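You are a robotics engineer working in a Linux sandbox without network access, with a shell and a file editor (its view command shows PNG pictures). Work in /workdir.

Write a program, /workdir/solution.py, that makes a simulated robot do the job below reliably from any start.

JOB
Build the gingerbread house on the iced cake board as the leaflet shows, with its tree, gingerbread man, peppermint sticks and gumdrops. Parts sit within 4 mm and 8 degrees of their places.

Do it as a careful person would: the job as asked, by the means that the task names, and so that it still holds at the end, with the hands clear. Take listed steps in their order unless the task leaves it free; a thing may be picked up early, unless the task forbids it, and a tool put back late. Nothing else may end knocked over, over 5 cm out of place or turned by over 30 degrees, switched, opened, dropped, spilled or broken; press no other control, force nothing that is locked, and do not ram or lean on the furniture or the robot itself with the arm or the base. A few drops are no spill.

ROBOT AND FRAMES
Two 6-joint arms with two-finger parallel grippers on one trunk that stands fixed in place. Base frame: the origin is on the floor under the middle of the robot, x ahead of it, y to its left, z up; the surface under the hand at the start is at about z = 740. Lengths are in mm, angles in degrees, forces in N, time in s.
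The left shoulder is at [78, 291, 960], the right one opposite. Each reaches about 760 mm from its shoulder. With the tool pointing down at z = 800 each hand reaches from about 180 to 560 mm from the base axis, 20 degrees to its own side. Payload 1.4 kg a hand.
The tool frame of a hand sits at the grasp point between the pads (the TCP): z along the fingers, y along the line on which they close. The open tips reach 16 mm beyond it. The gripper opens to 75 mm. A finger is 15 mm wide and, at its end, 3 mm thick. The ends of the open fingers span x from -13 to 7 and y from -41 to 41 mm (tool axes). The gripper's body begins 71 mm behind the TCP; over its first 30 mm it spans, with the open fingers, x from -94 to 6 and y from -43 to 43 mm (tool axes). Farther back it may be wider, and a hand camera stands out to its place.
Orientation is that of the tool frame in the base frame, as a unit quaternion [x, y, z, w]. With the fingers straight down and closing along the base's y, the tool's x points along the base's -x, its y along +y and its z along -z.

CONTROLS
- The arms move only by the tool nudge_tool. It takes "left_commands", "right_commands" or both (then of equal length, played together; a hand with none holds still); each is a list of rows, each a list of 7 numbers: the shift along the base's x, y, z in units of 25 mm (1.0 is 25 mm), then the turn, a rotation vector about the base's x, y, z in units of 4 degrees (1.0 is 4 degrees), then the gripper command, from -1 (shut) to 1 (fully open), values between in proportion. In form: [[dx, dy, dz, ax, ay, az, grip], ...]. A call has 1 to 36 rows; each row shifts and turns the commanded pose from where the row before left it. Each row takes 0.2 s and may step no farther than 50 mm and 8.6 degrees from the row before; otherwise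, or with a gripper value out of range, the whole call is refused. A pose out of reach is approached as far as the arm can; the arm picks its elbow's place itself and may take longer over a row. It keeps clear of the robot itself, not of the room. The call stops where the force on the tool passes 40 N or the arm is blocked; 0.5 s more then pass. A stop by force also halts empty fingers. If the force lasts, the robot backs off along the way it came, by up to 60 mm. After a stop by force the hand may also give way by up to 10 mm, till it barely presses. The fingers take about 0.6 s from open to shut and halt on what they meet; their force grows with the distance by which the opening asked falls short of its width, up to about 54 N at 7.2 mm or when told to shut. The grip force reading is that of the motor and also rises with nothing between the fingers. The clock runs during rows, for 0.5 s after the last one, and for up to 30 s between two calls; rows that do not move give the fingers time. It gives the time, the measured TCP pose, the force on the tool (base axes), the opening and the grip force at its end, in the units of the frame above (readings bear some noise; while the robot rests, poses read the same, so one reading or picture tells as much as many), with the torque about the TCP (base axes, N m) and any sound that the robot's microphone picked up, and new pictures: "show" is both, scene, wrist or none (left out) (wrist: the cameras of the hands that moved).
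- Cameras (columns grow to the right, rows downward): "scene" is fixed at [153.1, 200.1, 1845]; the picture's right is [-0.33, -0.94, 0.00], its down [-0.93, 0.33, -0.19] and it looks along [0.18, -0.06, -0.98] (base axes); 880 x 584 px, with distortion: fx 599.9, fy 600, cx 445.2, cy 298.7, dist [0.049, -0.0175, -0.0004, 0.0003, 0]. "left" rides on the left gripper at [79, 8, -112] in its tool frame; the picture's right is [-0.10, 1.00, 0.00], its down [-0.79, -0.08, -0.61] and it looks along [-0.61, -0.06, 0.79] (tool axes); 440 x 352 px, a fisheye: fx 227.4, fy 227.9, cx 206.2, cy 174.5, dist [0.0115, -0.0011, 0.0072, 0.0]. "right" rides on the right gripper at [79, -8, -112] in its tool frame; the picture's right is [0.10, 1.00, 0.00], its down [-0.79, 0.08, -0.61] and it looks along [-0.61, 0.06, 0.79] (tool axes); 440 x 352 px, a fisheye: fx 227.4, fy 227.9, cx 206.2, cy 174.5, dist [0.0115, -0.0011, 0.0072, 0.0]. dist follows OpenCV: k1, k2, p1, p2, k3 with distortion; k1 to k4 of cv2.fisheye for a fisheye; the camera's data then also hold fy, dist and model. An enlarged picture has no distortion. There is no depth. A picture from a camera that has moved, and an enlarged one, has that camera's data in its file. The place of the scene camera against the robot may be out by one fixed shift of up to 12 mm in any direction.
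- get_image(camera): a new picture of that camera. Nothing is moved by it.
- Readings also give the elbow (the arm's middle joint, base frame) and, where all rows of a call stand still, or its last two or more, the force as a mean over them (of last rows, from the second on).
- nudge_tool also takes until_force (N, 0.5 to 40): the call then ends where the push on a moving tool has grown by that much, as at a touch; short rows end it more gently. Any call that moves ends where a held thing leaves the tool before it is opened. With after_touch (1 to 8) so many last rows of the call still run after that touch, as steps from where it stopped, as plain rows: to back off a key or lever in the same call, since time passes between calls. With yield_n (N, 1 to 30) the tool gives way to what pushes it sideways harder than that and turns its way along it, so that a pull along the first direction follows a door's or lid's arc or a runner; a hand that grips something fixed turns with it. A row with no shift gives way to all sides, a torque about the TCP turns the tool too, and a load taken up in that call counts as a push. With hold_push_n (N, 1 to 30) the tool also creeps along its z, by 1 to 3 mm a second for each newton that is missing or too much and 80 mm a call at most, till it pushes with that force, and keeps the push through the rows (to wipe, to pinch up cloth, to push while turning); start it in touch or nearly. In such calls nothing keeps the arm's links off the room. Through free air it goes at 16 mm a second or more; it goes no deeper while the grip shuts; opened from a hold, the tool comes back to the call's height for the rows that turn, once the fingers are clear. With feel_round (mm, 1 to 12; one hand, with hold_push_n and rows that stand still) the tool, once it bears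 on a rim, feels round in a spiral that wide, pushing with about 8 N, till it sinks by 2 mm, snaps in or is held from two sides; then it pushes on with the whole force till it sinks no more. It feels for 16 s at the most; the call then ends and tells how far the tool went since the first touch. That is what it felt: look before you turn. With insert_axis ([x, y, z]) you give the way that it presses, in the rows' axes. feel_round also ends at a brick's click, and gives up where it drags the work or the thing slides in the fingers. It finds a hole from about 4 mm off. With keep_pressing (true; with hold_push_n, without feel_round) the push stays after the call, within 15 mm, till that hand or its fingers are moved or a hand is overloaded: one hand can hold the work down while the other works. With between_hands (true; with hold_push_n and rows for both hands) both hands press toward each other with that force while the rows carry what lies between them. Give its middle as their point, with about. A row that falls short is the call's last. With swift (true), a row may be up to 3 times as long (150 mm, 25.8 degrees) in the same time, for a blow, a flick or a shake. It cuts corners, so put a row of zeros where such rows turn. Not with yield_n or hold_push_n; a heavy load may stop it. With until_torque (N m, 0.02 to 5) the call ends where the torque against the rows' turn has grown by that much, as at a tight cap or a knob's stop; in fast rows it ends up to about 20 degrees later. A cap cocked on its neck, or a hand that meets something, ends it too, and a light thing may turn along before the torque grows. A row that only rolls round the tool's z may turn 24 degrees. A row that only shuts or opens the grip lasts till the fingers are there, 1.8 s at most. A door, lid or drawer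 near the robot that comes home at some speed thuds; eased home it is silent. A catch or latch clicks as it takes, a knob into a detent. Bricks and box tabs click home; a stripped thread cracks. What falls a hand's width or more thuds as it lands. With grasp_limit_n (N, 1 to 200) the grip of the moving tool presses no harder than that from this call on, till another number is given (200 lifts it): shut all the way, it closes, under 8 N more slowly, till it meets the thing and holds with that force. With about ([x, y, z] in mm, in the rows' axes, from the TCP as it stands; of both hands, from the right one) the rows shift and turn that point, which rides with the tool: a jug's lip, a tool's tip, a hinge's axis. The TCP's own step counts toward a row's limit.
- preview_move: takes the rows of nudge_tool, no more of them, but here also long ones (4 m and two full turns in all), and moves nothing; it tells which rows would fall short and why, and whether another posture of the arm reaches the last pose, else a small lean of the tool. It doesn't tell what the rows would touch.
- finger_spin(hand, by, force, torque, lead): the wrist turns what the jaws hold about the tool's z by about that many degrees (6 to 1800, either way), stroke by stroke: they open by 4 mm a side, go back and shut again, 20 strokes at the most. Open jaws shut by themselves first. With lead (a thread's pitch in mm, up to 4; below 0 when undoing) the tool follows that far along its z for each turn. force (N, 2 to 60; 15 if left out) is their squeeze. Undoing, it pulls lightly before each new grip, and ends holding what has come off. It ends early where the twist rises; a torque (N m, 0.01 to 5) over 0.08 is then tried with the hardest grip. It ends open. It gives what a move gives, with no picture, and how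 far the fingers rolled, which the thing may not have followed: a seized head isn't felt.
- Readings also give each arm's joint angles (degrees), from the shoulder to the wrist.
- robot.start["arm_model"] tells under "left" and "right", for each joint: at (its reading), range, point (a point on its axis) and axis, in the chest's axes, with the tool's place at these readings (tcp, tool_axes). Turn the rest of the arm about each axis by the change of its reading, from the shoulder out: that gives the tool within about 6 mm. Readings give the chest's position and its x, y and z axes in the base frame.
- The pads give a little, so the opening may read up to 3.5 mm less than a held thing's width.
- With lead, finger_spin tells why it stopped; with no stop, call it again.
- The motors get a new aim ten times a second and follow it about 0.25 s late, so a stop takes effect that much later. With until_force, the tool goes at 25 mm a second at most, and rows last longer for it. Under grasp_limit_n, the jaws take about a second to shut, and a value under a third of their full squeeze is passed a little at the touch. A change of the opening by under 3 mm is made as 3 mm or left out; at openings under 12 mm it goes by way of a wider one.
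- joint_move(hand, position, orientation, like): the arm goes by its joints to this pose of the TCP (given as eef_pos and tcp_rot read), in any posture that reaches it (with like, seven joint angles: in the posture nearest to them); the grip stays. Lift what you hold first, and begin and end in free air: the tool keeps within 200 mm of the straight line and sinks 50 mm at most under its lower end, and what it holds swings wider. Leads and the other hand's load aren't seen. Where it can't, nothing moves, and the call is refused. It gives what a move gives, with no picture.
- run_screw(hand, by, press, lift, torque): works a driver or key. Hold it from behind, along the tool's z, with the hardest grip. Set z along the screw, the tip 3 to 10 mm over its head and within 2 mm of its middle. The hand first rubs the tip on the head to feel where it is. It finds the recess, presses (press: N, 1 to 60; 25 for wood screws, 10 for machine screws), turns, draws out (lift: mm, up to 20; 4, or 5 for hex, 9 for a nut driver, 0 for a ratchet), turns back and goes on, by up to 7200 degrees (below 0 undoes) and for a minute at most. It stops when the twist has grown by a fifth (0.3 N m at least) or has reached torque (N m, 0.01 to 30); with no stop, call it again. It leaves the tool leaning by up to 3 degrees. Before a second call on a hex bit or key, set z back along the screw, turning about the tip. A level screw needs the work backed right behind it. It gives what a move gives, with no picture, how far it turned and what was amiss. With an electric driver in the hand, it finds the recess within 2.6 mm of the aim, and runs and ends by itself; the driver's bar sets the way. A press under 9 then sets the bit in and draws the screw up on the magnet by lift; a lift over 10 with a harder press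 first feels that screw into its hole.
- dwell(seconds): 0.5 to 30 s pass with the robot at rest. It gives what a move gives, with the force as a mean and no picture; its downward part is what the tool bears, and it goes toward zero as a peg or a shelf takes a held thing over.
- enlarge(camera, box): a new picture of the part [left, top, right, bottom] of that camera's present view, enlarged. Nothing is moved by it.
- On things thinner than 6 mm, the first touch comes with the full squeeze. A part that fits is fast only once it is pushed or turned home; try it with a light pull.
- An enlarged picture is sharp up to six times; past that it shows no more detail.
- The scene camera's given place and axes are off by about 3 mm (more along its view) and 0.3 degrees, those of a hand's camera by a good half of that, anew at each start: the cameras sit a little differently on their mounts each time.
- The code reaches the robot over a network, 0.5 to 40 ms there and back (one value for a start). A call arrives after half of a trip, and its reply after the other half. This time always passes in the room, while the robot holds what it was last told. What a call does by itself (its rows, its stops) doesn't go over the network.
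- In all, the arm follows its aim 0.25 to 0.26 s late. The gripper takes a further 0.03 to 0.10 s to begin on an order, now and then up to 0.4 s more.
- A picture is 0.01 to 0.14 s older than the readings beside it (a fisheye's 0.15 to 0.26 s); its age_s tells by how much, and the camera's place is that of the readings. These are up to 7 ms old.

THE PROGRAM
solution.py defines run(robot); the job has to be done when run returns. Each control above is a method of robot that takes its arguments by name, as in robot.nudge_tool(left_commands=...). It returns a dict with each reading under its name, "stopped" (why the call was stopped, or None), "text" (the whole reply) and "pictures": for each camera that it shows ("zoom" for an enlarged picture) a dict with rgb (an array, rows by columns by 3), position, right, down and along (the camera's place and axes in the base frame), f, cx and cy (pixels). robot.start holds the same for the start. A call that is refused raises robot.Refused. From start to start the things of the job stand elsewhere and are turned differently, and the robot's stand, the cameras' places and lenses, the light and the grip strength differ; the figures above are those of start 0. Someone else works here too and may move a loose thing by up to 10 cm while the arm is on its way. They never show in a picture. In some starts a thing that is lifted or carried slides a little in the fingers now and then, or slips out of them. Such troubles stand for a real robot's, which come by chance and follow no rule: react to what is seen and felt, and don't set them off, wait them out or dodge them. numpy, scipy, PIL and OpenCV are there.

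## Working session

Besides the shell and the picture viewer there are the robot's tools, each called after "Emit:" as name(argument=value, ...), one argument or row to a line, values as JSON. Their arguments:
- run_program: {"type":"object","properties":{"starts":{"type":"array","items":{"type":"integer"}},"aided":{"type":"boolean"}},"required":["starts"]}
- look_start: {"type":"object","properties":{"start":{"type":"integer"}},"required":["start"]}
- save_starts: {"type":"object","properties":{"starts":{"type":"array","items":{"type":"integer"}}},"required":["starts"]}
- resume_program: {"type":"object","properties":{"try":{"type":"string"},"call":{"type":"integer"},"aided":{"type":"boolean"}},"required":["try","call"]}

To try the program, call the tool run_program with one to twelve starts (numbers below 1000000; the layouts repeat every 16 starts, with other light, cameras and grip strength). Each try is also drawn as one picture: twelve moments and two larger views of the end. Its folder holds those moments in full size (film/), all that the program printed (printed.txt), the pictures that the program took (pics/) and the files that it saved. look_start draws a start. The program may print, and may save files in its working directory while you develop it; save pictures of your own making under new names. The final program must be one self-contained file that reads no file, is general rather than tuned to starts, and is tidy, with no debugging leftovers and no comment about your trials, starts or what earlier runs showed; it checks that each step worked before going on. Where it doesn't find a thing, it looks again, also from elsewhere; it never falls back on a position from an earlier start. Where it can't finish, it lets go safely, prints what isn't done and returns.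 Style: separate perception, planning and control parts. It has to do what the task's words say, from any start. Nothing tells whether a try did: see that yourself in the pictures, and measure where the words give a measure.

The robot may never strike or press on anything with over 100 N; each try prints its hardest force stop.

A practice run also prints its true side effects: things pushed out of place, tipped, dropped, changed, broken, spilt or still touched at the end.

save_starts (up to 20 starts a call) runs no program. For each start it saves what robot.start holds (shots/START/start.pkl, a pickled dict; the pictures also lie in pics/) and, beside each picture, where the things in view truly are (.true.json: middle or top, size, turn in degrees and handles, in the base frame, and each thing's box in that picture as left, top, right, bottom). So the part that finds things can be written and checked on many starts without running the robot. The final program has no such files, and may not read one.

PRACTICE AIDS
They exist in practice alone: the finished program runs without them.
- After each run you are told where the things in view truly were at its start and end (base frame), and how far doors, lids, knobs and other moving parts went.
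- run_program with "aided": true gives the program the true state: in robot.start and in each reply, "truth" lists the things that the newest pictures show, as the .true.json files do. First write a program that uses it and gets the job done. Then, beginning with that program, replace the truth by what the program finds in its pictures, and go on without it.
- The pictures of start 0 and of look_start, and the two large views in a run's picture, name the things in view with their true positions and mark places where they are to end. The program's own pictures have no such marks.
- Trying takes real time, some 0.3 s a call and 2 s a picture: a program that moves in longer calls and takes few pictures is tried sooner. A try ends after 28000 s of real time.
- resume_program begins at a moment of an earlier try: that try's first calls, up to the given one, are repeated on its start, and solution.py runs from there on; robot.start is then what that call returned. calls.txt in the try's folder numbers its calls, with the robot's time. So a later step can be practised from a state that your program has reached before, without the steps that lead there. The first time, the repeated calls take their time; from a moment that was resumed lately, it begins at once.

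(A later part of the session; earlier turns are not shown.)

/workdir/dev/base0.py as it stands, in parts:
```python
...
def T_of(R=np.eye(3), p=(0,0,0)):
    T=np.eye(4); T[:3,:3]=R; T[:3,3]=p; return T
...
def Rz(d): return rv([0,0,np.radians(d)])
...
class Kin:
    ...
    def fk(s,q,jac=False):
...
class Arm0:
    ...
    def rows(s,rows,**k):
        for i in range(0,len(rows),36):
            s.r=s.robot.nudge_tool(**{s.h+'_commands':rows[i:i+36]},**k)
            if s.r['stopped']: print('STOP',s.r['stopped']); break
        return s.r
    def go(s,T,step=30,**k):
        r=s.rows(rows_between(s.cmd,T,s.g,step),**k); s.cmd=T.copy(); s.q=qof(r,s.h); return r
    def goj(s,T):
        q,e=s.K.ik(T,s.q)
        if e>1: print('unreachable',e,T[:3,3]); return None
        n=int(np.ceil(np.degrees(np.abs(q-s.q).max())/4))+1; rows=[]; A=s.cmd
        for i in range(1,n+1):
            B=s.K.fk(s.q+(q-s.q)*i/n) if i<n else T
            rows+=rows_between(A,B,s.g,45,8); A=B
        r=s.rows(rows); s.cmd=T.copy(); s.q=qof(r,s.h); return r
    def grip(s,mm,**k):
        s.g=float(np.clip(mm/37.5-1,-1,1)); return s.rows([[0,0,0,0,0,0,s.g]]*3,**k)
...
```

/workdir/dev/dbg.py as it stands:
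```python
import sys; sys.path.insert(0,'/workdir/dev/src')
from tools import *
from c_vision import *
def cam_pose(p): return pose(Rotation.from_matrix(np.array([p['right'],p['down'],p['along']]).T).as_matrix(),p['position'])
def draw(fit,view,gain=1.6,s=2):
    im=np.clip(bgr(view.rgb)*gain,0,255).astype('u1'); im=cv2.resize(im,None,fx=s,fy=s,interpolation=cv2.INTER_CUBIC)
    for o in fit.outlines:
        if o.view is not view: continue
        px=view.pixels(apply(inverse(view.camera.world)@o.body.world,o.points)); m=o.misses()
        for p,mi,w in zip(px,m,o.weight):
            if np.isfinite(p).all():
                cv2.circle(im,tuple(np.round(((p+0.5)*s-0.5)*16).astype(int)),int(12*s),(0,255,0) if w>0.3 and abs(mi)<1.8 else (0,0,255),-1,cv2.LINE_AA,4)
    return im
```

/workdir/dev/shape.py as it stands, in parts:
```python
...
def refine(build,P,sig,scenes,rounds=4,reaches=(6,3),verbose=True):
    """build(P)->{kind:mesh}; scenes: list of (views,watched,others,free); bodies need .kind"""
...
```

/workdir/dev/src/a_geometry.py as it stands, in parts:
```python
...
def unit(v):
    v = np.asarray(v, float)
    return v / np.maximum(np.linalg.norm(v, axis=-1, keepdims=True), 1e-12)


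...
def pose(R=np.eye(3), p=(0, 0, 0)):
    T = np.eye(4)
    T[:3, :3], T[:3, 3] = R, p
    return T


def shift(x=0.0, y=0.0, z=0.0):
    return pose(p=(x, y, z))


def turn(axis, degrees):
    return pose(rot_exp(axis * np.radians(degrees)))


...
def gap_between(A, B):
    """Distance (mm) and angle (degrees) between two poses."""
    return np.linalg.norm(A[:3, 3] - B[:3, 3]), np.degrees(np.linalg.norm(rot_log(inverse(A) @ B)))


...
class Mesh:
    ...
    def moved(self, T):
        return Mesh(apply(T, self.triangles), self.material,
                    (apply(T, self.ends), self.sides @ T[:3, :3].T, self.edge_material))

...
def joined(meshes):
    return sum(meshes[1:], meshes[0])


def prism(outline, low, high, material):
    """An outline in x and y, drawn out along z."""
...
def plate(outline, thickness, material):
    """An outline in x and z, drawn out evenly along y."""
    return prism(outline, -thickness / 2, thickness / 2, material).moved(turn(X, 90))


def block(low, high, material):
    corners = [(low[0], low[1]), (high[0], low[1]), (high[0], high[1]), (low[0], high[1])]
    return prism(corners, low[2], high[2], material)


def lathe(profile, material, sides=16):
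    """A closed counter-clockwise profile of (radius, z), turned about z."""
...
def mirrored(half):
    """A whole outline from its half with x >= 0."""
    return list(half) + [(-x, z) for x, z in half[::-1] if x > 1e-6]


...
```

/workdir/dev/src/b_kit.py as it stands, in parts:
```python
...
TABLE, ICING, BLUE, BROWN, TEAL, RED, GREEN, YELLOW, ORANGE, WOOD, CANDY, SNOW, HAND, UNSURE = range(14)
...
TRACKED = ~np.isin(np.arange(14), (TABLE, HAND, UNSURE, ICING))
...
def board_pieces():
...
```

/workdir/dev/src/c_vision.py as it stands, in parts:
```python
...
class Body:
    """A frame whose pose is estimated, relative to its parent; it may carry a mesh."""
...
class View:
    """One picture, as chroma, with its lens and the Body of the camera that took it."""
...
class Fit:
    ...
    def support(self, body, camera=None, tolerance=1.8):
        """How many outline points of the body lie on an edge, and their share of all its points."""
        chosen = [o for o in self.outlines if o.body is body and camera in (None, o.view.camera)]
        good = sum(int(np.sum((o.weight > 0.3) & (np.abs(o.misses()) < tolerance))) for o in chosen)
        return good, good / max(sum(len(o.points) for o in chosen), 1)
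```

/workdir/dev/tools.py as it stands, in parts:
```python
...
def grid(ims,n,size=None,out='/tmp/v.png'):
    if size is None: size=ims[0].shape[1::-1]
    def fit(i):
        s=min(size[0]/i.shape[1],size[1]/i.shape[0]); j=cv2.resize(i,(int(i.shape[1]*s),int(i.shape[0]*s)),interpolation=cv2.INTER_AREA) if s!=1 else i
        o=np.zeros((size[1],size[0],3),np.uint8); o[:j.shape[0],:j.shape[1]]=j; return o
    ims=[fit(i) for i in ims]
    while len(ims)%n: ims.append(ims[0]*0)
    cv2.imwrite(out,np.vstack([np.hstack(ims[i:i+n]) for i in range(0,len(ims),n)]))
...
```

```bash
cd /workdir/dev
cat > src/d_kinematics.py <<'EOF'
from a_geometry import *

# ======================================================================================
# Kinematics
# ======================================================================================


def rotations(axis, angles):
    c, s = np.cos(angles), np.sin(angles)
    i, j = (axis + 1) % 3, (axis + 2) % 3
    R = np.zeros(np.shape(angles) + (3, 3))
    R[..., axis, axis], R[..., i, i], R[..., j, j], R[..., j, i], R[..., i, j] = 1, c, c, s, -s
    return R


class Linkage:
    """One arm: a turning base, three pitch joints, a side joint and a roll. Angles in radians."""

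    JOINTS = [0, 1, 3, 4, 5, 6]

    def __init__(self, start, hand):
        model = start["arm_model"][hand]
        self.side = 1.0 if hand == "left" else -1.0
        self.limits = np.radians(np.array(model["range"])[self.JOINTS])
        at = np.radians(np.array(model["at"])[self.JOINTS])
        points, axes = (np.array(model[k])[self.JOINTS] for k in ("point", "axis"))
        wrist = points[4] + axes[4] * ((points[5] - points[4]) @ axes[4])
        self.base = np.r_[points[0, :2], points[1, 2]] + np.round(start["chest position"])
        self.neck = np.linalg.norm((points[1] - points[0])[:2])
        self.lengths = np.linalg.norm(np.diff([*points[1:4], wrist], axis=0), axis=1)
        self.crook = at[1] + at[2] - np.arccos((points[3, 2] - points[2, 2]) / self.lengths[1])
        self.wrist_to_tcp = np.array(model["tool_axes"]) @ (np.array(model["tcp"]) - wrist)

    def frames(self, q):
        """The shoulder, elbow, pitch and wrist points, and the pose of the tool, for one or many postures."""
        q = np.asarray(q, float)
        swing = rotations(2, -self.side * q[..., 0])
        pitches = q[..., 1], q[..., 1] + q[..., 2] - self.crook, q[..., 1:4].sum(axis=-1)
        points = [self.base + swing[..., 0] * self.neck]
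        for length, pitch in zip(self.lengths, pitches):
            points.append(points[-1] + length * (swing @ rotations(1, pitch))[..., 2])
        R = swing @ rotations(1, pitches[2]) @ rotations(0, self.side * (np.pi / 2 - q[..., 4])) \
            @ rotations(2, -self.side * q[..., 5])
        T = np.zeros(q.shape[:-1] + (4, 4))
        T[..., :3, :3], T[..., :3, 3], T[..., 3, 3] = R, points[-1] + R @ self.wrist_to_tcp, 1
        return np.stack(points, axis=-2), T

    def tool(self, q):
        return self.frames(q)[1]

    def posture(self, T):
        """Joint angles for one or many tool poses, elbow up; nan where out of reach."""
        R = T[..., :3, :3]
        wrist = T[..., :3, 3] - R @ self.wrist_to_tcp - self.base
        heading = np.arctan2(wrist[..., 1], wrist[..., 0])
        local = rotations(2, -heading) @ R
        pitch = np.arctan2(local[..., 0, 2], local[..., 2, 2]) % (2 * np.pi)
        lean = -np.arcsin(np.clip(local[..., 1, 2], -1, 1))
        roll = np.arctan2(local[..., 1, 0], local[..., 1, 1])
        upper, fore, last = self.lengths
        out = np.hypot(wrist[..., 0], wrist[..., 1]) - self.neck - last * np.sin(pitch)
        up = wrist[..., 2] - last * np.cos(pitch)
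        cosine = (out ** 2 + up ** 2 - upper ** 2 - fore ** 2) / (2 * upper * fore)
        bend = np.arccos(np.where(np.abs(cosine) <= 1, cosine, np.nan))
        shoulder = np.arctan2(out, up) - np.arctan2(fore * np.sin(bend), upper + fore * np.cos(bend))
        elbow = bend + self.crook
        return np.stack([-self.side * heading, shoulder, elbow, pitch - shoulder - elbow,
                         np.pi / 2 - self.side * lean, -self.side * roll], axis=-1)
EOF
cat > /tmp/t6.py <<'EOF'
import sys; sys.path.insert(0,'/workdir/dev')
from dbg import *
from d_kinematics import *
import base0
np.set_printoptions(suppress=True,linewidth=190,precision=2)
st=pickle.load(open('../shots/6/start.pkl','rb'))
L={h:Linkage(st,h) for h in ('left','right')}
for h in L:
    q=np.radians([20,30,70,60,120,-50]); T=base0.Kin(st,h).fk(q); print(gap_between(T,L[h].tool(q)),np.degrees(L[h].posture(T)),L[h].wrist_to_tcp,L[h].lengths)
DOWN=pose(np.diag([-1.,1,-1]))
def slack(h,T):
    q=np.degrees(L[h].posture(T)); lim=np.degrees(L[h].limits).copy(); lim[2,0]=25
    return np.nan_to_num(np.minimum(q-lim[:,0],lim[:,1]-q).min(-1),nan=-99)
def best(h,src,dst,gz,lean_ok=(0,)):
    # smallest in-plane tilt that works at both
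    for lean in lean_ok:
      for tilt in sorted(range(-60,61,5),key=abs):
        G=shift(0,0,gz)@turn(Y,tilt)@DOWN
        a=max(slack(h,src@turn(Z,f)@G@turn(X,l)) for f in (0,180) for l in (0,-4,4,-8,8,-12,12)); b=max(slack(h,dst@turn(Z,f)@G@turn(X,l)) for f in (0,180) for l in (lean,-lean))
        if a>3 and b>3: return f'{tilt}'+(f'/L{lean}' if lean else '')
    return 'X'
for s in range(16):
    t=json.load(open(f'../shots/{s}/pics/000_scene.true.json'))['things']
    P=lambda x: shift(*x['centre'][:2],x['foot_top_z'][0])@turn(Z,x['yaw'])
    B=P(t[0])@shift(0,0,10)
    tg=[('w1',1,(-70,25,90),55),('w2',5,(18,25,90),55),('door',9,(-48,-47,90),45),('gF',2,(-26,-23,0),98),('gB',6,(-26,73,0),98),('t1',3,(93,45,0),74),('t2',7,(93,45,90),74),('man',10,(-99.5,-72.5,0),55)]
    o=[]
    for n,i,(x,y,a),gz in tg:
        D=B@shift(x,y)@turn(Z,a); r=best('left',P(t[i]),D,gz,(0,4,8,12,16,20))
        o.append(f"{n}:{r}"+('' if r[0]!='X' and 'L' not in r else f"(R:{best('right',D,D,gz)})"))
    print(s,t[0]['centre'][:2],t[0]['yaw'],' '.join(o))
EOF
python3 /tmp/t6.py
```

```text
(np.float64(0.09589248822323018), np.float64(0.004642332100796713)) [ 20.    30.02  69.97  60.   120.   -50.  ] [ 43.97  -0.05 166.28] [264.   252.21  73.97]
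(np.float64(0.07675295868792496), np.float64(0.011196652443210385)) [ 20.    30.01  69.99  59.99 120.   -49.99] [ 43.96  -0.01 166.36] [263.98 252.13  74.  ]
0 [421.0, 13.0] 173.0 w1:5 w2:0 door:0 gF:0 gB:-15 t1:0 t2:0 man:-10
1 [377.0, 40.0] -180.0 w1:0 w2:0 door:0 gF:0 gB:0 t1:0 t2:0 man:0
2 [460.0, 23.0] 4.0 w1:0 w2:0 door:0 gF:0 gB:0 t1:-20 t2:0 man:0
3 [440.0, 10.0] 19.0 w1:0 w2:0 door:-5 gF:0 gB:0 t1:-5 t2:-5 man:0
4 [311.0, 23.0] -1.0 w1:0 w2:0 door:0 gF:0 gB:0 t1:0 t2:0 man:0
5 [357.0, 11.0] -95.0 w1:0 w2:0 door:0 gF:0 gB:0 t1:-10 t2:-10 man:0
6 [571.0, 59.0] -87.0 w1:-20 w2:-30 door:-5 gF:0 gB:45/L8(R:X) t1:-55/L8(R:X) t2:-50 man:0
7 [498.0, -6.0] -86.0 w1:-10 w2:-25 door:0 gF:-5 gB:20 t1:-50 t2:-50 man:0
8 [475.0, 57.0] -83.0 w1:0 w2:-10 door:0 gF:0 gB:5 t1:-30 t2:-30 man:0
9 [415.0, -12.0] -3.0 w1:0 w2:0 door:0 gF:0 gB:0 t1:-15 t2:0 man:0
10 [420.0, 118.0] 89.0 w1:0 w2:0 door:0 gF:0 gB:0 t1:0 t2:0 man:-10
11 [431.0, 10.0] 92.0 w1:-5 w2:0 door:-15 gF:-10 gB:0 t1:0 t2:0 man:-35
12 [509.0, -12.0] -88.0 w1:-15 w2:-30 door:0 gF:-10 gB:35 t1:-55 t2:-50 man:0
13 [425.0, 20.0] 8.0 w1:0 w2:0 door:0 gF:0 gB:0 t1:-10 t2:-5 man:0
14 [479.0, 54.0] -98.0 w1:-5 w2:-10 door:0 gF:0 gB:25 t1:15 t2:-25 man:0
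15 [464.0, -17.0] -94.0 w1:-5 w2:-20 door:0 gF:0 gB:20 t1:-45 t2:-40 man:0
```

```bash
cd /workdir/dev
cat > parts_param.py <<'EOF'
from shape import *
P=dict(t=6,wl=62,wh=62,wsx=48,wsw=4.25,wsz=31,wc=1.5,wcz=4,
 gw=57,ge=64.3,gp=107,gsx=43.5,gsw=4.25,gsz=33,gc=1.5,gcz=4,ta=33,tb=47,th=8,tt=1.5,dw=16.5,dz=37,
 tr0=27,tz0=11,tr1=31,tr2=17.5,tz2=37,tr3=24,tr4=13.5,tz4=61,tr5=17.5,tr6=9,tz6=82,tsw=4,tsz=41,tsz2=42,tc=1.5,tcz=4,tr7=9,
 mh=10,mhz=50,mn=10,maz=36,mar=6.2,max_=16.3,mb=9.5,mbz=26,mf=17,ml=1.5,mlz=16,dr=15,dh=35,
 ra=70,rl=98,rb=36,rh=8,rra=66,rrb=32,ry0=3.75,ry1=10,rrh=17,
 rx=41,ry=66,kr=10.5,kr2=9.6,kz2=15,kr3=7.2,kz3=21,kr4=4,kz4=24,kh=25,sx=9,sw=4.25,sy=48,
 cx=16,cy=13,cz=43,cn=12,cX=18,cY=15,cZ=47,hx=40,hy=20,hz=18,sr=5)
def build(P):
    globals().update({'_'+k:v for k,v in P.items()}); M={}
    M['wall']=plate(mirrored([(_wl,0),(_wl,_wh),(_wsx+_wsw+_wc,_wh),(_wsx+_wsw,_wh-_wcz),(_wsx+_wsw,_wsz),(_wsx-_wsw,_wsz),(_wsx-_wsw,_wh-_wcz),(_wsx-_wsw-_wc,_wh)]),_t,BROWN)
    d=unit([_gw,_ge-_gp]); n=np.array([-d[1],d[0]]); pk=np.array([0,_gp])
    half=[(_gsx-_gsw-_gc,0),(_gsx-_gsw,_gcz),(_gsx-_gsw,_gsz),(_gsx+_gsw,_gsz),(_gsx+_gsw,_gcz),(_gsx+_gsw+_gc,0),(_gw,0),(_gw,_ge),pk+_tb*d,pk+_tb*d+n*_th*.6,pk+(_tb-_tt)*d+n*_th,pk+(_ta+_tt)*d+n*_th,pk+_ta*d+n*_th*.6,pk+_ta*d,pk]
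    half=[tuple(p) for p in half]
    M['window']=plate(mirrored(half),_t,BROWN); M['doorway']=plate(mirrored(arc(0,_dz,_dw,75,0,6)+[(_dw,0)]+half),_t,BROWN)
    tr=[(_tr0,0),(_tr0,_tz0),(_tr1,_tz0),(_tr2,_tz2),(_tr3,_tz2),(_tr4,_tz4),(_tr5,_tz4)]
    M['tree1']=plate(mirrored(tr+[(_tr6,_tz6),(_tsw+_tc,_tz6),(_tsw,_tz6-_tcz),(_tsw,_tsz)]),_t,BROWN)
    M['tree2']=plate(mirrored([(_tsw,_tsz2),(_tsw,_tcz),(_tsw+_tc,0)]+tr+[(_tr7,_tz6)]),_t,BROWN)
    M['man']=plate(mirrored([(0,_mlz),(_ml,0),(_mf,0),(_mb,_mbz),(_mb,_maz-_mar)]+arc(_max_,_maz,_mar,-90,90,5)+arc(0,_mhz,_mh,-50,90,6)),_t,BROWN)
    M['door']=plate(mirrored([(_dr,0)]+arc(0,_dh,_dr,0,90,5)),_t,BROWN)
    for k,w,r in (('rackA',_ra,_rra),('rackB',_rb,_rrb)):
        M[k]=joined([block((-w,-_rl,0),(w,_rl,_rh),TEAL)]+[block((-r,y+a,_rh),(r,y+b,_rrh),TEAL) for y in (-78,-26,26,78) for a,b in ((_ry0,_ry1),(-_ry1,-_ry0))])
    halfroof=prism([(0.,-_ry),(_rx,-_ry),(_rx,_ry),(0,_ry),(0,_sy+_sw),(_sx,_sy+_sw),(_sx,_sy-_sw),(0,_sy-_sw),(0,-_sy+_sw),(_sx,-_sy+_sw),(_sx,-_sy-_sw),(0,-_sy-_sw)],0,_t,BROWN)
    dome=lambda c,z: lathe([(0,z),(_kr,z),(_kr2,z+_kz2-6),(_kr3,z+_kz3-6),(_kr4,z+_kz4-6),(0,z+_kh-6)],c)
    M['roof']=halfroof+halfroof.moved(turn(Z,180))+dome(ORANGE,_t)
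    M['red']=dome(RED,0); M['green']=dome(GREEN,0)
    M['chimney']=plate(mirrored([(0,_cn),(_cx,0),(_cx,_cz)]),2*_cy,BROWN)+block((-_cX,-_cY,_cz),(_cX,_cY,_cZ),SNOW)
    M['holder']=block((-_hx,-_hy,0),(_hx,_hy,_hz),WOOD)
    return M
KINDS={1:'wall',5:'wall',2:'doorway',6:'window',3:'tree1',7:'tree2',9:'door',10:'man',4:'roof',8:'roof',11:'chimney',14:'red',15:'green'}
def truth_bodies(t,M):
    Pz=lambda x: shift(*x['centre'][:2],x['foot_top_z'][0])@turn(Z,x['yaw'])
    B={}
    def mk(name,kind,T,parent=None):
        b=Body(name,T,M[kind],parent); b.kind=kind; B[name]=b; return b
    for r,ids in (('rackA',(1,5,2,6)),('rackB',(9,10,3,7))):
        c=np.array([t[i]['centre'][:2] for i in ids]); d=c[3]-c[0]
        R=mk(r,r,shift(*c.mean(0),740)@turn(Z,np.degrees(np.arctan2(d[1],d[0]))-90))
        for i,y in zip(ids,(-78,-26,26,78)): mk(f'{KINDS[i]}{i}',KINDS[i],shift(0,y,8),R)
    for i in (4,8,11,14,15): mk(f'{KINDS[i]}{i}',KINDS[i],Pz(t[i]))
    mk('holder','holder',shift(*(np.array(t[12]['centre'][:2])+t[13]['centre'][:2])/2,740)@turn(Z,t[12]['yaw']))
    return B
EOF
cat > /tmp/e2b.py <<'EOF'
def project_scene(c,P):
    d=np.array(P)-c['position']; x,y,z=d@c['right'],d@c['down'],d@c['along']; x/=z;y/=z
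    r2=x*x+y*y; k=1+c['dist'][0]*r2+c['dist'][1]*r2*r2
    return c['f']*x*k+c['cx'],c['fy']*y*k+c['cy'],c['f']/z
def run(robot):
    r=robot.start; c=r['pictures']['scene']
    A=Arm0(robot,'left'); B=Arm0(robot,'right')
    B.goj(T_of(Rz(-70)@DOWN,[120,-600,1100]))
    A.goj(T_of(Rz(-60)@DOWN,[200,0,1150]))
    out={}; done=[]
    for t in r['truth']:
        u,v,s=project_scene(c,t['centre']); w=147
        if any(abs(u-a)<25 and abs(v-b)<18 for a,b in done): continue
        done.append((u,v))
        box=[int(max(0,u-w/2)),int(max(0,v-w/3)),int(min(879,u+w/2)),int(min(583,v+w/3))]
        out[len(done)]=(t['name'],robot.enlarge(camera='scene',box=box)['pictures']['zoom'])
    pickle.dump((out,r['truth']),open('zooms.pkl','wb'))
    # does the board slide?
    b=r['truth'][0]; Tb=T_of(Rz(b['yaw']),[*b['centre'][:2],750])
    if abs(b['yaw']+98)<1:
        P=(Tb@[-26,25,0,1])[:3]
        A.grip(0); A.goj(T_of(DOWN,P+[0,0,150])); A.go(T_of(DOWN,P+[0,0,45]))
        r=A.go(T_of(DOWN,P+[0,0,-10]),step=3,until_force=8); print(r['stopped'],r['left_eef_pos'],r['left_wrist_force'])
        r=A.rows([[0,0,-0.1,0,0,0,-1]]*3); print(r['stopped'],r['left_eef_pos'],r['left_wrist_force'])
        for i in range(4):
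            r=A.rows([[-0.2,0,0,0,0,0,-1]]*5); print(r['stopped'],r['left_eef_pos'],r['left_wrist_force'])
        A.rows([[0,0,1,0,0,0,-1]]*4)
EOF
cat base0.py /tmp/e2b.py > ../solution.py
```

```text
(no output)
```

Emit:
run_program(
  starts=[14,3],
  aided=true,
)

```text
start 14: the program ran to its end; ended at 17 s after 23 calls; force stops 0; side effects: none; picture: runs/008_start14/film.png
truly, at the start (base frame, mm): iced cake board middle [479.0, 54.0, 752.0], turned -98.0 degrees; gingerbread wall middle [307.0, 290.0, 779.0], turned -90.0 degrees; doorway gable middle [411.0, 290.0, 801.0], turned -90.0 degrees; tree half middle [437.0, 478.0, 789.0], turned -88.0 degrees; gingerbread roof middle [326.0, -285.0, 752.0], turned -7.0 degrees; gingerbread wall middle [359.0, 290.0, 779.0], turned -90.0 degrees; window gable middle [463.0, 290.0, 801.0], turned -90.0 degrees; tree half middle [489.0, 480.0, 789.0], turned -88.0 degrees; gingerbread roof middle [468.0, -183.0, 752.0], turned 6.0 degrees; gingerbread door cookie middle [333.0, 475.0, 773.0], turned -88.0 degrees; gingerbread man middle [385.0, 476.0, 778.0], turned -88.0 degrees; gingerbread chimney middle [429.0, -335.0, 763.0], turned 54.0 degrees; peppermint stick middle [580.0, -168.0, 775.0], turned -105.0 degrees; peppermint stick middle [570.0, -207.0, 775.0], turned -105.0 degrees; red gumdrop middle [374.0, -151.0, 750.0], turned 134.0 degrees; green gumdrop middle [303.0, -167.0, 750.0], turned 35.0 degrees
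truly, at the end (base frame, mm): iced cake board middle [475.0, 54.0, 752.0], turned -97.0 degrees; gingerbread wall middle [307.0, 290.0, 779.0], turned -90.0 degrees; doorway gable middle [411.0, 290.0, 801.0], turned -90.0 degrees; tree half middle [437.0, 478.0, 789.0], turned -88.0 degrees; gingerbread roof middle [326.0, -285.0, 752.0], turned -7.0 degrees; gingerbread wall middle [359.0, 290.0, 779.0], turned -90.0 degrees; window gable middle [463.0, 290.0, 801.0], turned -90.0 degrees; tree half middle [489.0, 480.0, 789.0], turned -88.0 degrees; gingerbread roof middle [468.0, -183.0, 752.0], turned 6.0 degrees; gingerbread door cookie middle [333.0, 475.0, 773.0], turned -88.0 degrees; gingerbread man middle [385.0, 476.0, 778.0], turned -88.0 degrees; gingerbread chimney middle [429.0, -335.0, 763.0], turned 54.0 degrees; peppermint stick middle [580.0, -168.0, 775.0], turned -105.0 degrees; peppermint stick middle [570.0, -207.0, 775.0], turned -105.0 degrees; red gumdrop middle [374.0, -151.0, 750.0], turned 134.0 degrees; green gumdrop middle [303.0, -167.0, 750.0], turned 35.0 degrees
unreachable 192.87821051091518 [ 120. -600. 1100.]
unreachable 207.03873194850485 [ 200.    0. 1150.]
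unreachable 37.108165101317034 [507.37520234  76.26764226 900.        ]
STOP stopped in row 12 (left hand): the force on the tool changed by as much as was asked; the commanded pose now lies on the row's line, as far along as the tool got
stopped in row 12 (left hand): the force on the tool changed by as much as was asked; the commanded pose now lies on the row's line, as far along as the tool got [511.8, 75.6, 790.5] [1.5, -0.2, 18.4]
None [501.9, 79.9, 776.8] [-0.5, 0.3, 9.3]
None [472.8, 82.1, 768.3] [3.4, -2.0, -1.4]
None [450.2, 82.5, 766.9] [4.1, -0.1, 1.2]
None [428.7, 82.1, 767.0] [3.7, -0.3, 2.0]
None [399.6, 84.5, 767.2] [2.4, -1.3, -1.8]

start 3: the program ran to its end; ended at 1 s after 15 calls; force stops 0; side effects: none; picture: runs/008_start3/film.png
truly, at the start (base frame, mm): iced cake board middle [440.0, 10.0, 752.0], turned 19.0 degrees; gingerbread wall middle [350.0, 251.0, 779.0], turned -92.0 degrees; doorway gable middle [454.0, 247.0, 801.0], turned -92.0 degrees; tree half middle [511.0, 416.0, 789.0], turned -88.0 degrees; gingerbread roof middle [310.0, -223.0, 752.0], turned -5.0 degrees; gingerbread wall middle [402.0, 249.0, 779.0], turned -92.0 degrees; window gable middle [506.0, 245.0, 801.0], turned -92.0 degrees; tree half middle [563.0, 417.0, 789.0], turned -88.0 degrees; gingerbread roof middle [450.0, -230.0, 752.0], turned 12.0 degrees; gingerbread door cookie middle [407.0, 413.0, 773.0], turned -88.0 degrees; gingerbread man middle [459.0, 414.0, 778.0], turned -88.0 degrees; gingerbread chimney middle [367.0, -375.0, 763.0], turned 1.0 degrees; peppermint stick middle [573.0, -220.0, 775.0], turned -78.0 degrees; peppermint stick middle [582.0, -259.0, 775.0], turned -78.0 degrees; red gumdrop middle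 [455.0, -343.0, 750.0], turned 17.0 degrees; green gumdrop middle [474.0, -429.0, 750.0], turned -95.0 degrees
truly, at the end (base frame, mm): iced cake board middle [440.0, 10.0, 752.0], turned 19.0 degrees; gingerbread wall middle [350.0, 251.0, 779.0], turned -92.0 degrees; doorway gable middle [454.0, 247.0, 801.0], turned -92.0 degrees; tree half middle [511.0, 416.0, 789.0], turned -88.0 degrees; gingerbread roof middle [310.0, -223.0, 752.0], turned -5.0 degrees; gingerbread wall middle [402.0, 249.0, 779.0], turned -92.0 degrees; window gable middle [506.0, 245.0, 801.0], turned -92.0 degrees; tree half middle [563.0, 417.0, 789.0], turned -88.0 degrees; gingerbread roof middle [450.0, -230.0, 752.0], turned 12.0 degrees; gingerbread door cookie middle [407.0, 413.0, 773.0], turned -88.0 degrees; gingerbread man middle [459.0, 414.0, 778.0], turned -88.0 degrees; gingerbread chimney middle [367.0, -375.0, 763.0], turned 1.0 degrees; peppermint stick middle [573.0, -220.0, 775.0], turned -78.0 degrees; peppermint stick middle [582.0, -259.0, 775.0], turned -78.0 degrees; red gumdrop middle [455.0, -343.0, 750.0], turned 17.0 degrees; green gumdrop middle [474.0, -429.0, 750.0], turned -95.0 degrees
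unreachable 186.07394313363207 [ 120. -600. 1100.]
unreachable 231.72011798923683 [ 200.    0. 1150.]
```

```bash
cd /workdir/dev
cat > /tmp/t7.py <<'EOF'
import sys; sys.path.insert(0,'/workdir/dev')
from parts_param import *
import b_kit
b_kit.TRACKED[SNOW]=False
M=build(P); scenes=[]; board=joined(board_pieces())
for run in ('005_start5','005_start6','005_start13','008_start14','008_start3'):
    o,t=pickle.load(open(f'../runs/{run}/zooms.pkl','rb')); B=truth_bodies(t,M)
    bb=Body('board',shift(*t[0]['centre'][:2],750)@turn(Z,t[0]['yaw']),board)
    C=cam_pose(o[1][1]); cam=Body('c',C.copy()); Vs=[View(z,cam) for n,z in o.values()]
    small=[]
    for n,z in o.values():
        s=1/4 if z['f']>2500 else 1/2
        small.append(View(dict(rgb=cv2.resize(z['rgb'],None,fx=s,fy=s,interpolation=cv2.INTER_AREA),f=z['f']*s,cx=(z['cx']+.5)*s-.5,cy=(z['cy']+.5)*s-.5),cam))
    W=list(B.values())
    f=Fit(small,W,[bb],{cam:(10,10,10,.3,.3,.3)},(24,16,10,6,3))
    free={cam:(1,1,1,.05,.05,.05)}
    for b in W: free[b]=(.6,.4,0,.3,0,.2) if b.parent else (.7,.7,0,0,0,.6 if b.kind not in('red','green') else 0)
    f=Fit(Vs,W,[bb],free,(14,8,5))
    print(run,(cam.local-C)[:3,3].round(1),' '.join(f'{b.name}:{f.support(b)[1]:.2f}' for b in W))
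    scenes.append((Vs,W,[bb],free))
P,fits=refine(build,P,{'*':1.2,'t':0,'wl':0,'wh':0,'gw':0,'gp':0,'rx':0,'ry':0,'tz6':0,'rh':0,'kh':0},scenes,5,(8,4))
pickle.dump(P,open('partsP.pkl','wb'))
grid([draw(fits[0],scenes[0][0][k],1.2,1) for k in (2,3,7,10)],2)
EOF
time python3 /tmp/t7.py
```

```text
005_start5 [ 0.5  1.6 -3.7] rackA:0.60 wall1:0.62 wall5:0.85 doorway2:0.64 window6:0.73 rackB:0.67 door9:0.65 man10:0.31 tree13:0.67 tree27:0.57 roof4:0.22 roof8:0.61 chimney11:0.70 red14:0.98 green15:0.91 holder:0.54
005_start6 [ 2.7 -0.  -6.8] rackA:0.67 wall1:0.90 wall5:0.82 doorway2:0.62 window6:0.72 rackB:0.62 door9:0.90 man10:0.63 tree13:0.88 tree27:0.92 roof4:0.97 roof8:0.86 chimney11:0.95 red14:0.83 green15:0.40 holder:0.71
005_start13 [-6.8  6.  -4.4] rackA:0.72 wall1:0.79 wall5:0.83 doorway2:0.59 window6:0.63 rackB:0.55 door9:0.64 man10:0.65 tree13:0.66 tree27:0.64 roof4:0.67 roof8:0.73 chimney11:0.40 red14:0.96 green15:0.00 holder:0.22
008_start14 [-1.8  3.3 -1.8] rackA:0.79 wall1:0.91 wall5:0.92 doorway2:0.66 window6:0.83 rackB:0.77 door9:0.98 man10:0.38 tree13:0.76 tree27:0.76 roof4:0.81 roof8:0.35 chimney11:0.81 red14:0.94 green15:0.86 holder:0.00
008_start3 [-4.3  1.2 -1.1] rackA:0.71 wall1:0.85 wall5:0.85 doorway2:0.62 window6:0.77 rackB:0.68 door9:0.98 man10:0.60 tree13:0.80 tree27:0.80 roof4:0.44 roof8:0.61 chimney11:0.86 red14:0.86 green15:0.82 holder:0.64
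0 median miss 0.509 34733 step 1.46
1 median miss 0.362 37086 step 0.87
2 median miss 0.338 37589 step 0.69
3 median miss 0.348 38522 step 0.44
4 median miss 0.344 39010 step 0.48
wsx=48.22 wsw=4.17 wsz=30.32(±0.2) wc=1.09 wcz=2.40(±0.3) ge=62.82 gsx=43.29 gsw=4.29 gsz=33.53(±0.2) gc=1.23 gcz=4.16(±0.5) ta=35.02 tb=50.10(±0.2) th=10.03 tt=1.78(±0.2) dw=15.73 dz=35.82 tr0=26.63 tz0=10.47 tr1=30.71 tr2=16.61 tz2=36.75 tr3=23.65 tr4=12.56 tz4=60.74 tr5=17.65 tr6=9.37 tsw=4.19 tsz=40.65 tsz2=42.41 tc=1.36(±0.2) tcz=2.86(±0.4) tr7=9.34 mh=10.05 mhz=49.20(±0.2) mn=10.00(±1.2) maz=33.21(±0.2) mar=5.37 max_=17.33 mb=9.97 mbz=24.37(±0.5) mf=17.59 ml=1.22(±0.9) mlz=15.99(±1.2) dr=14.69 dh=35.06(±0.2) ra=69.51 rl=95.77 rb=35.44 rra=65.81 rrb=31.93 ry0=3.92 ry1=10.92 rrh=16.96 kr=9.95 kr2=9.31 kz2=15.89(±0.3) kr3=7.46 kz3=21.08(±0.2) kr4=4.82(±0.3) kz4=23.41(±0.2) sx=9.21 sw=4.35 sy=48.16 cx=15.69 cy=13.30(±0.2) cz=43.00(±1.2) cn=11.49(±0.2) cX=18.00(±1.2) cY=15.00(±1.2) cZ=47.00(±1.2) hx=40.13 hy=19.88 hz=16.67(±0.2) sr=5.00(±1.2)
real	1m39.935s
user	2m35.891s
sys	0m0.862s
```

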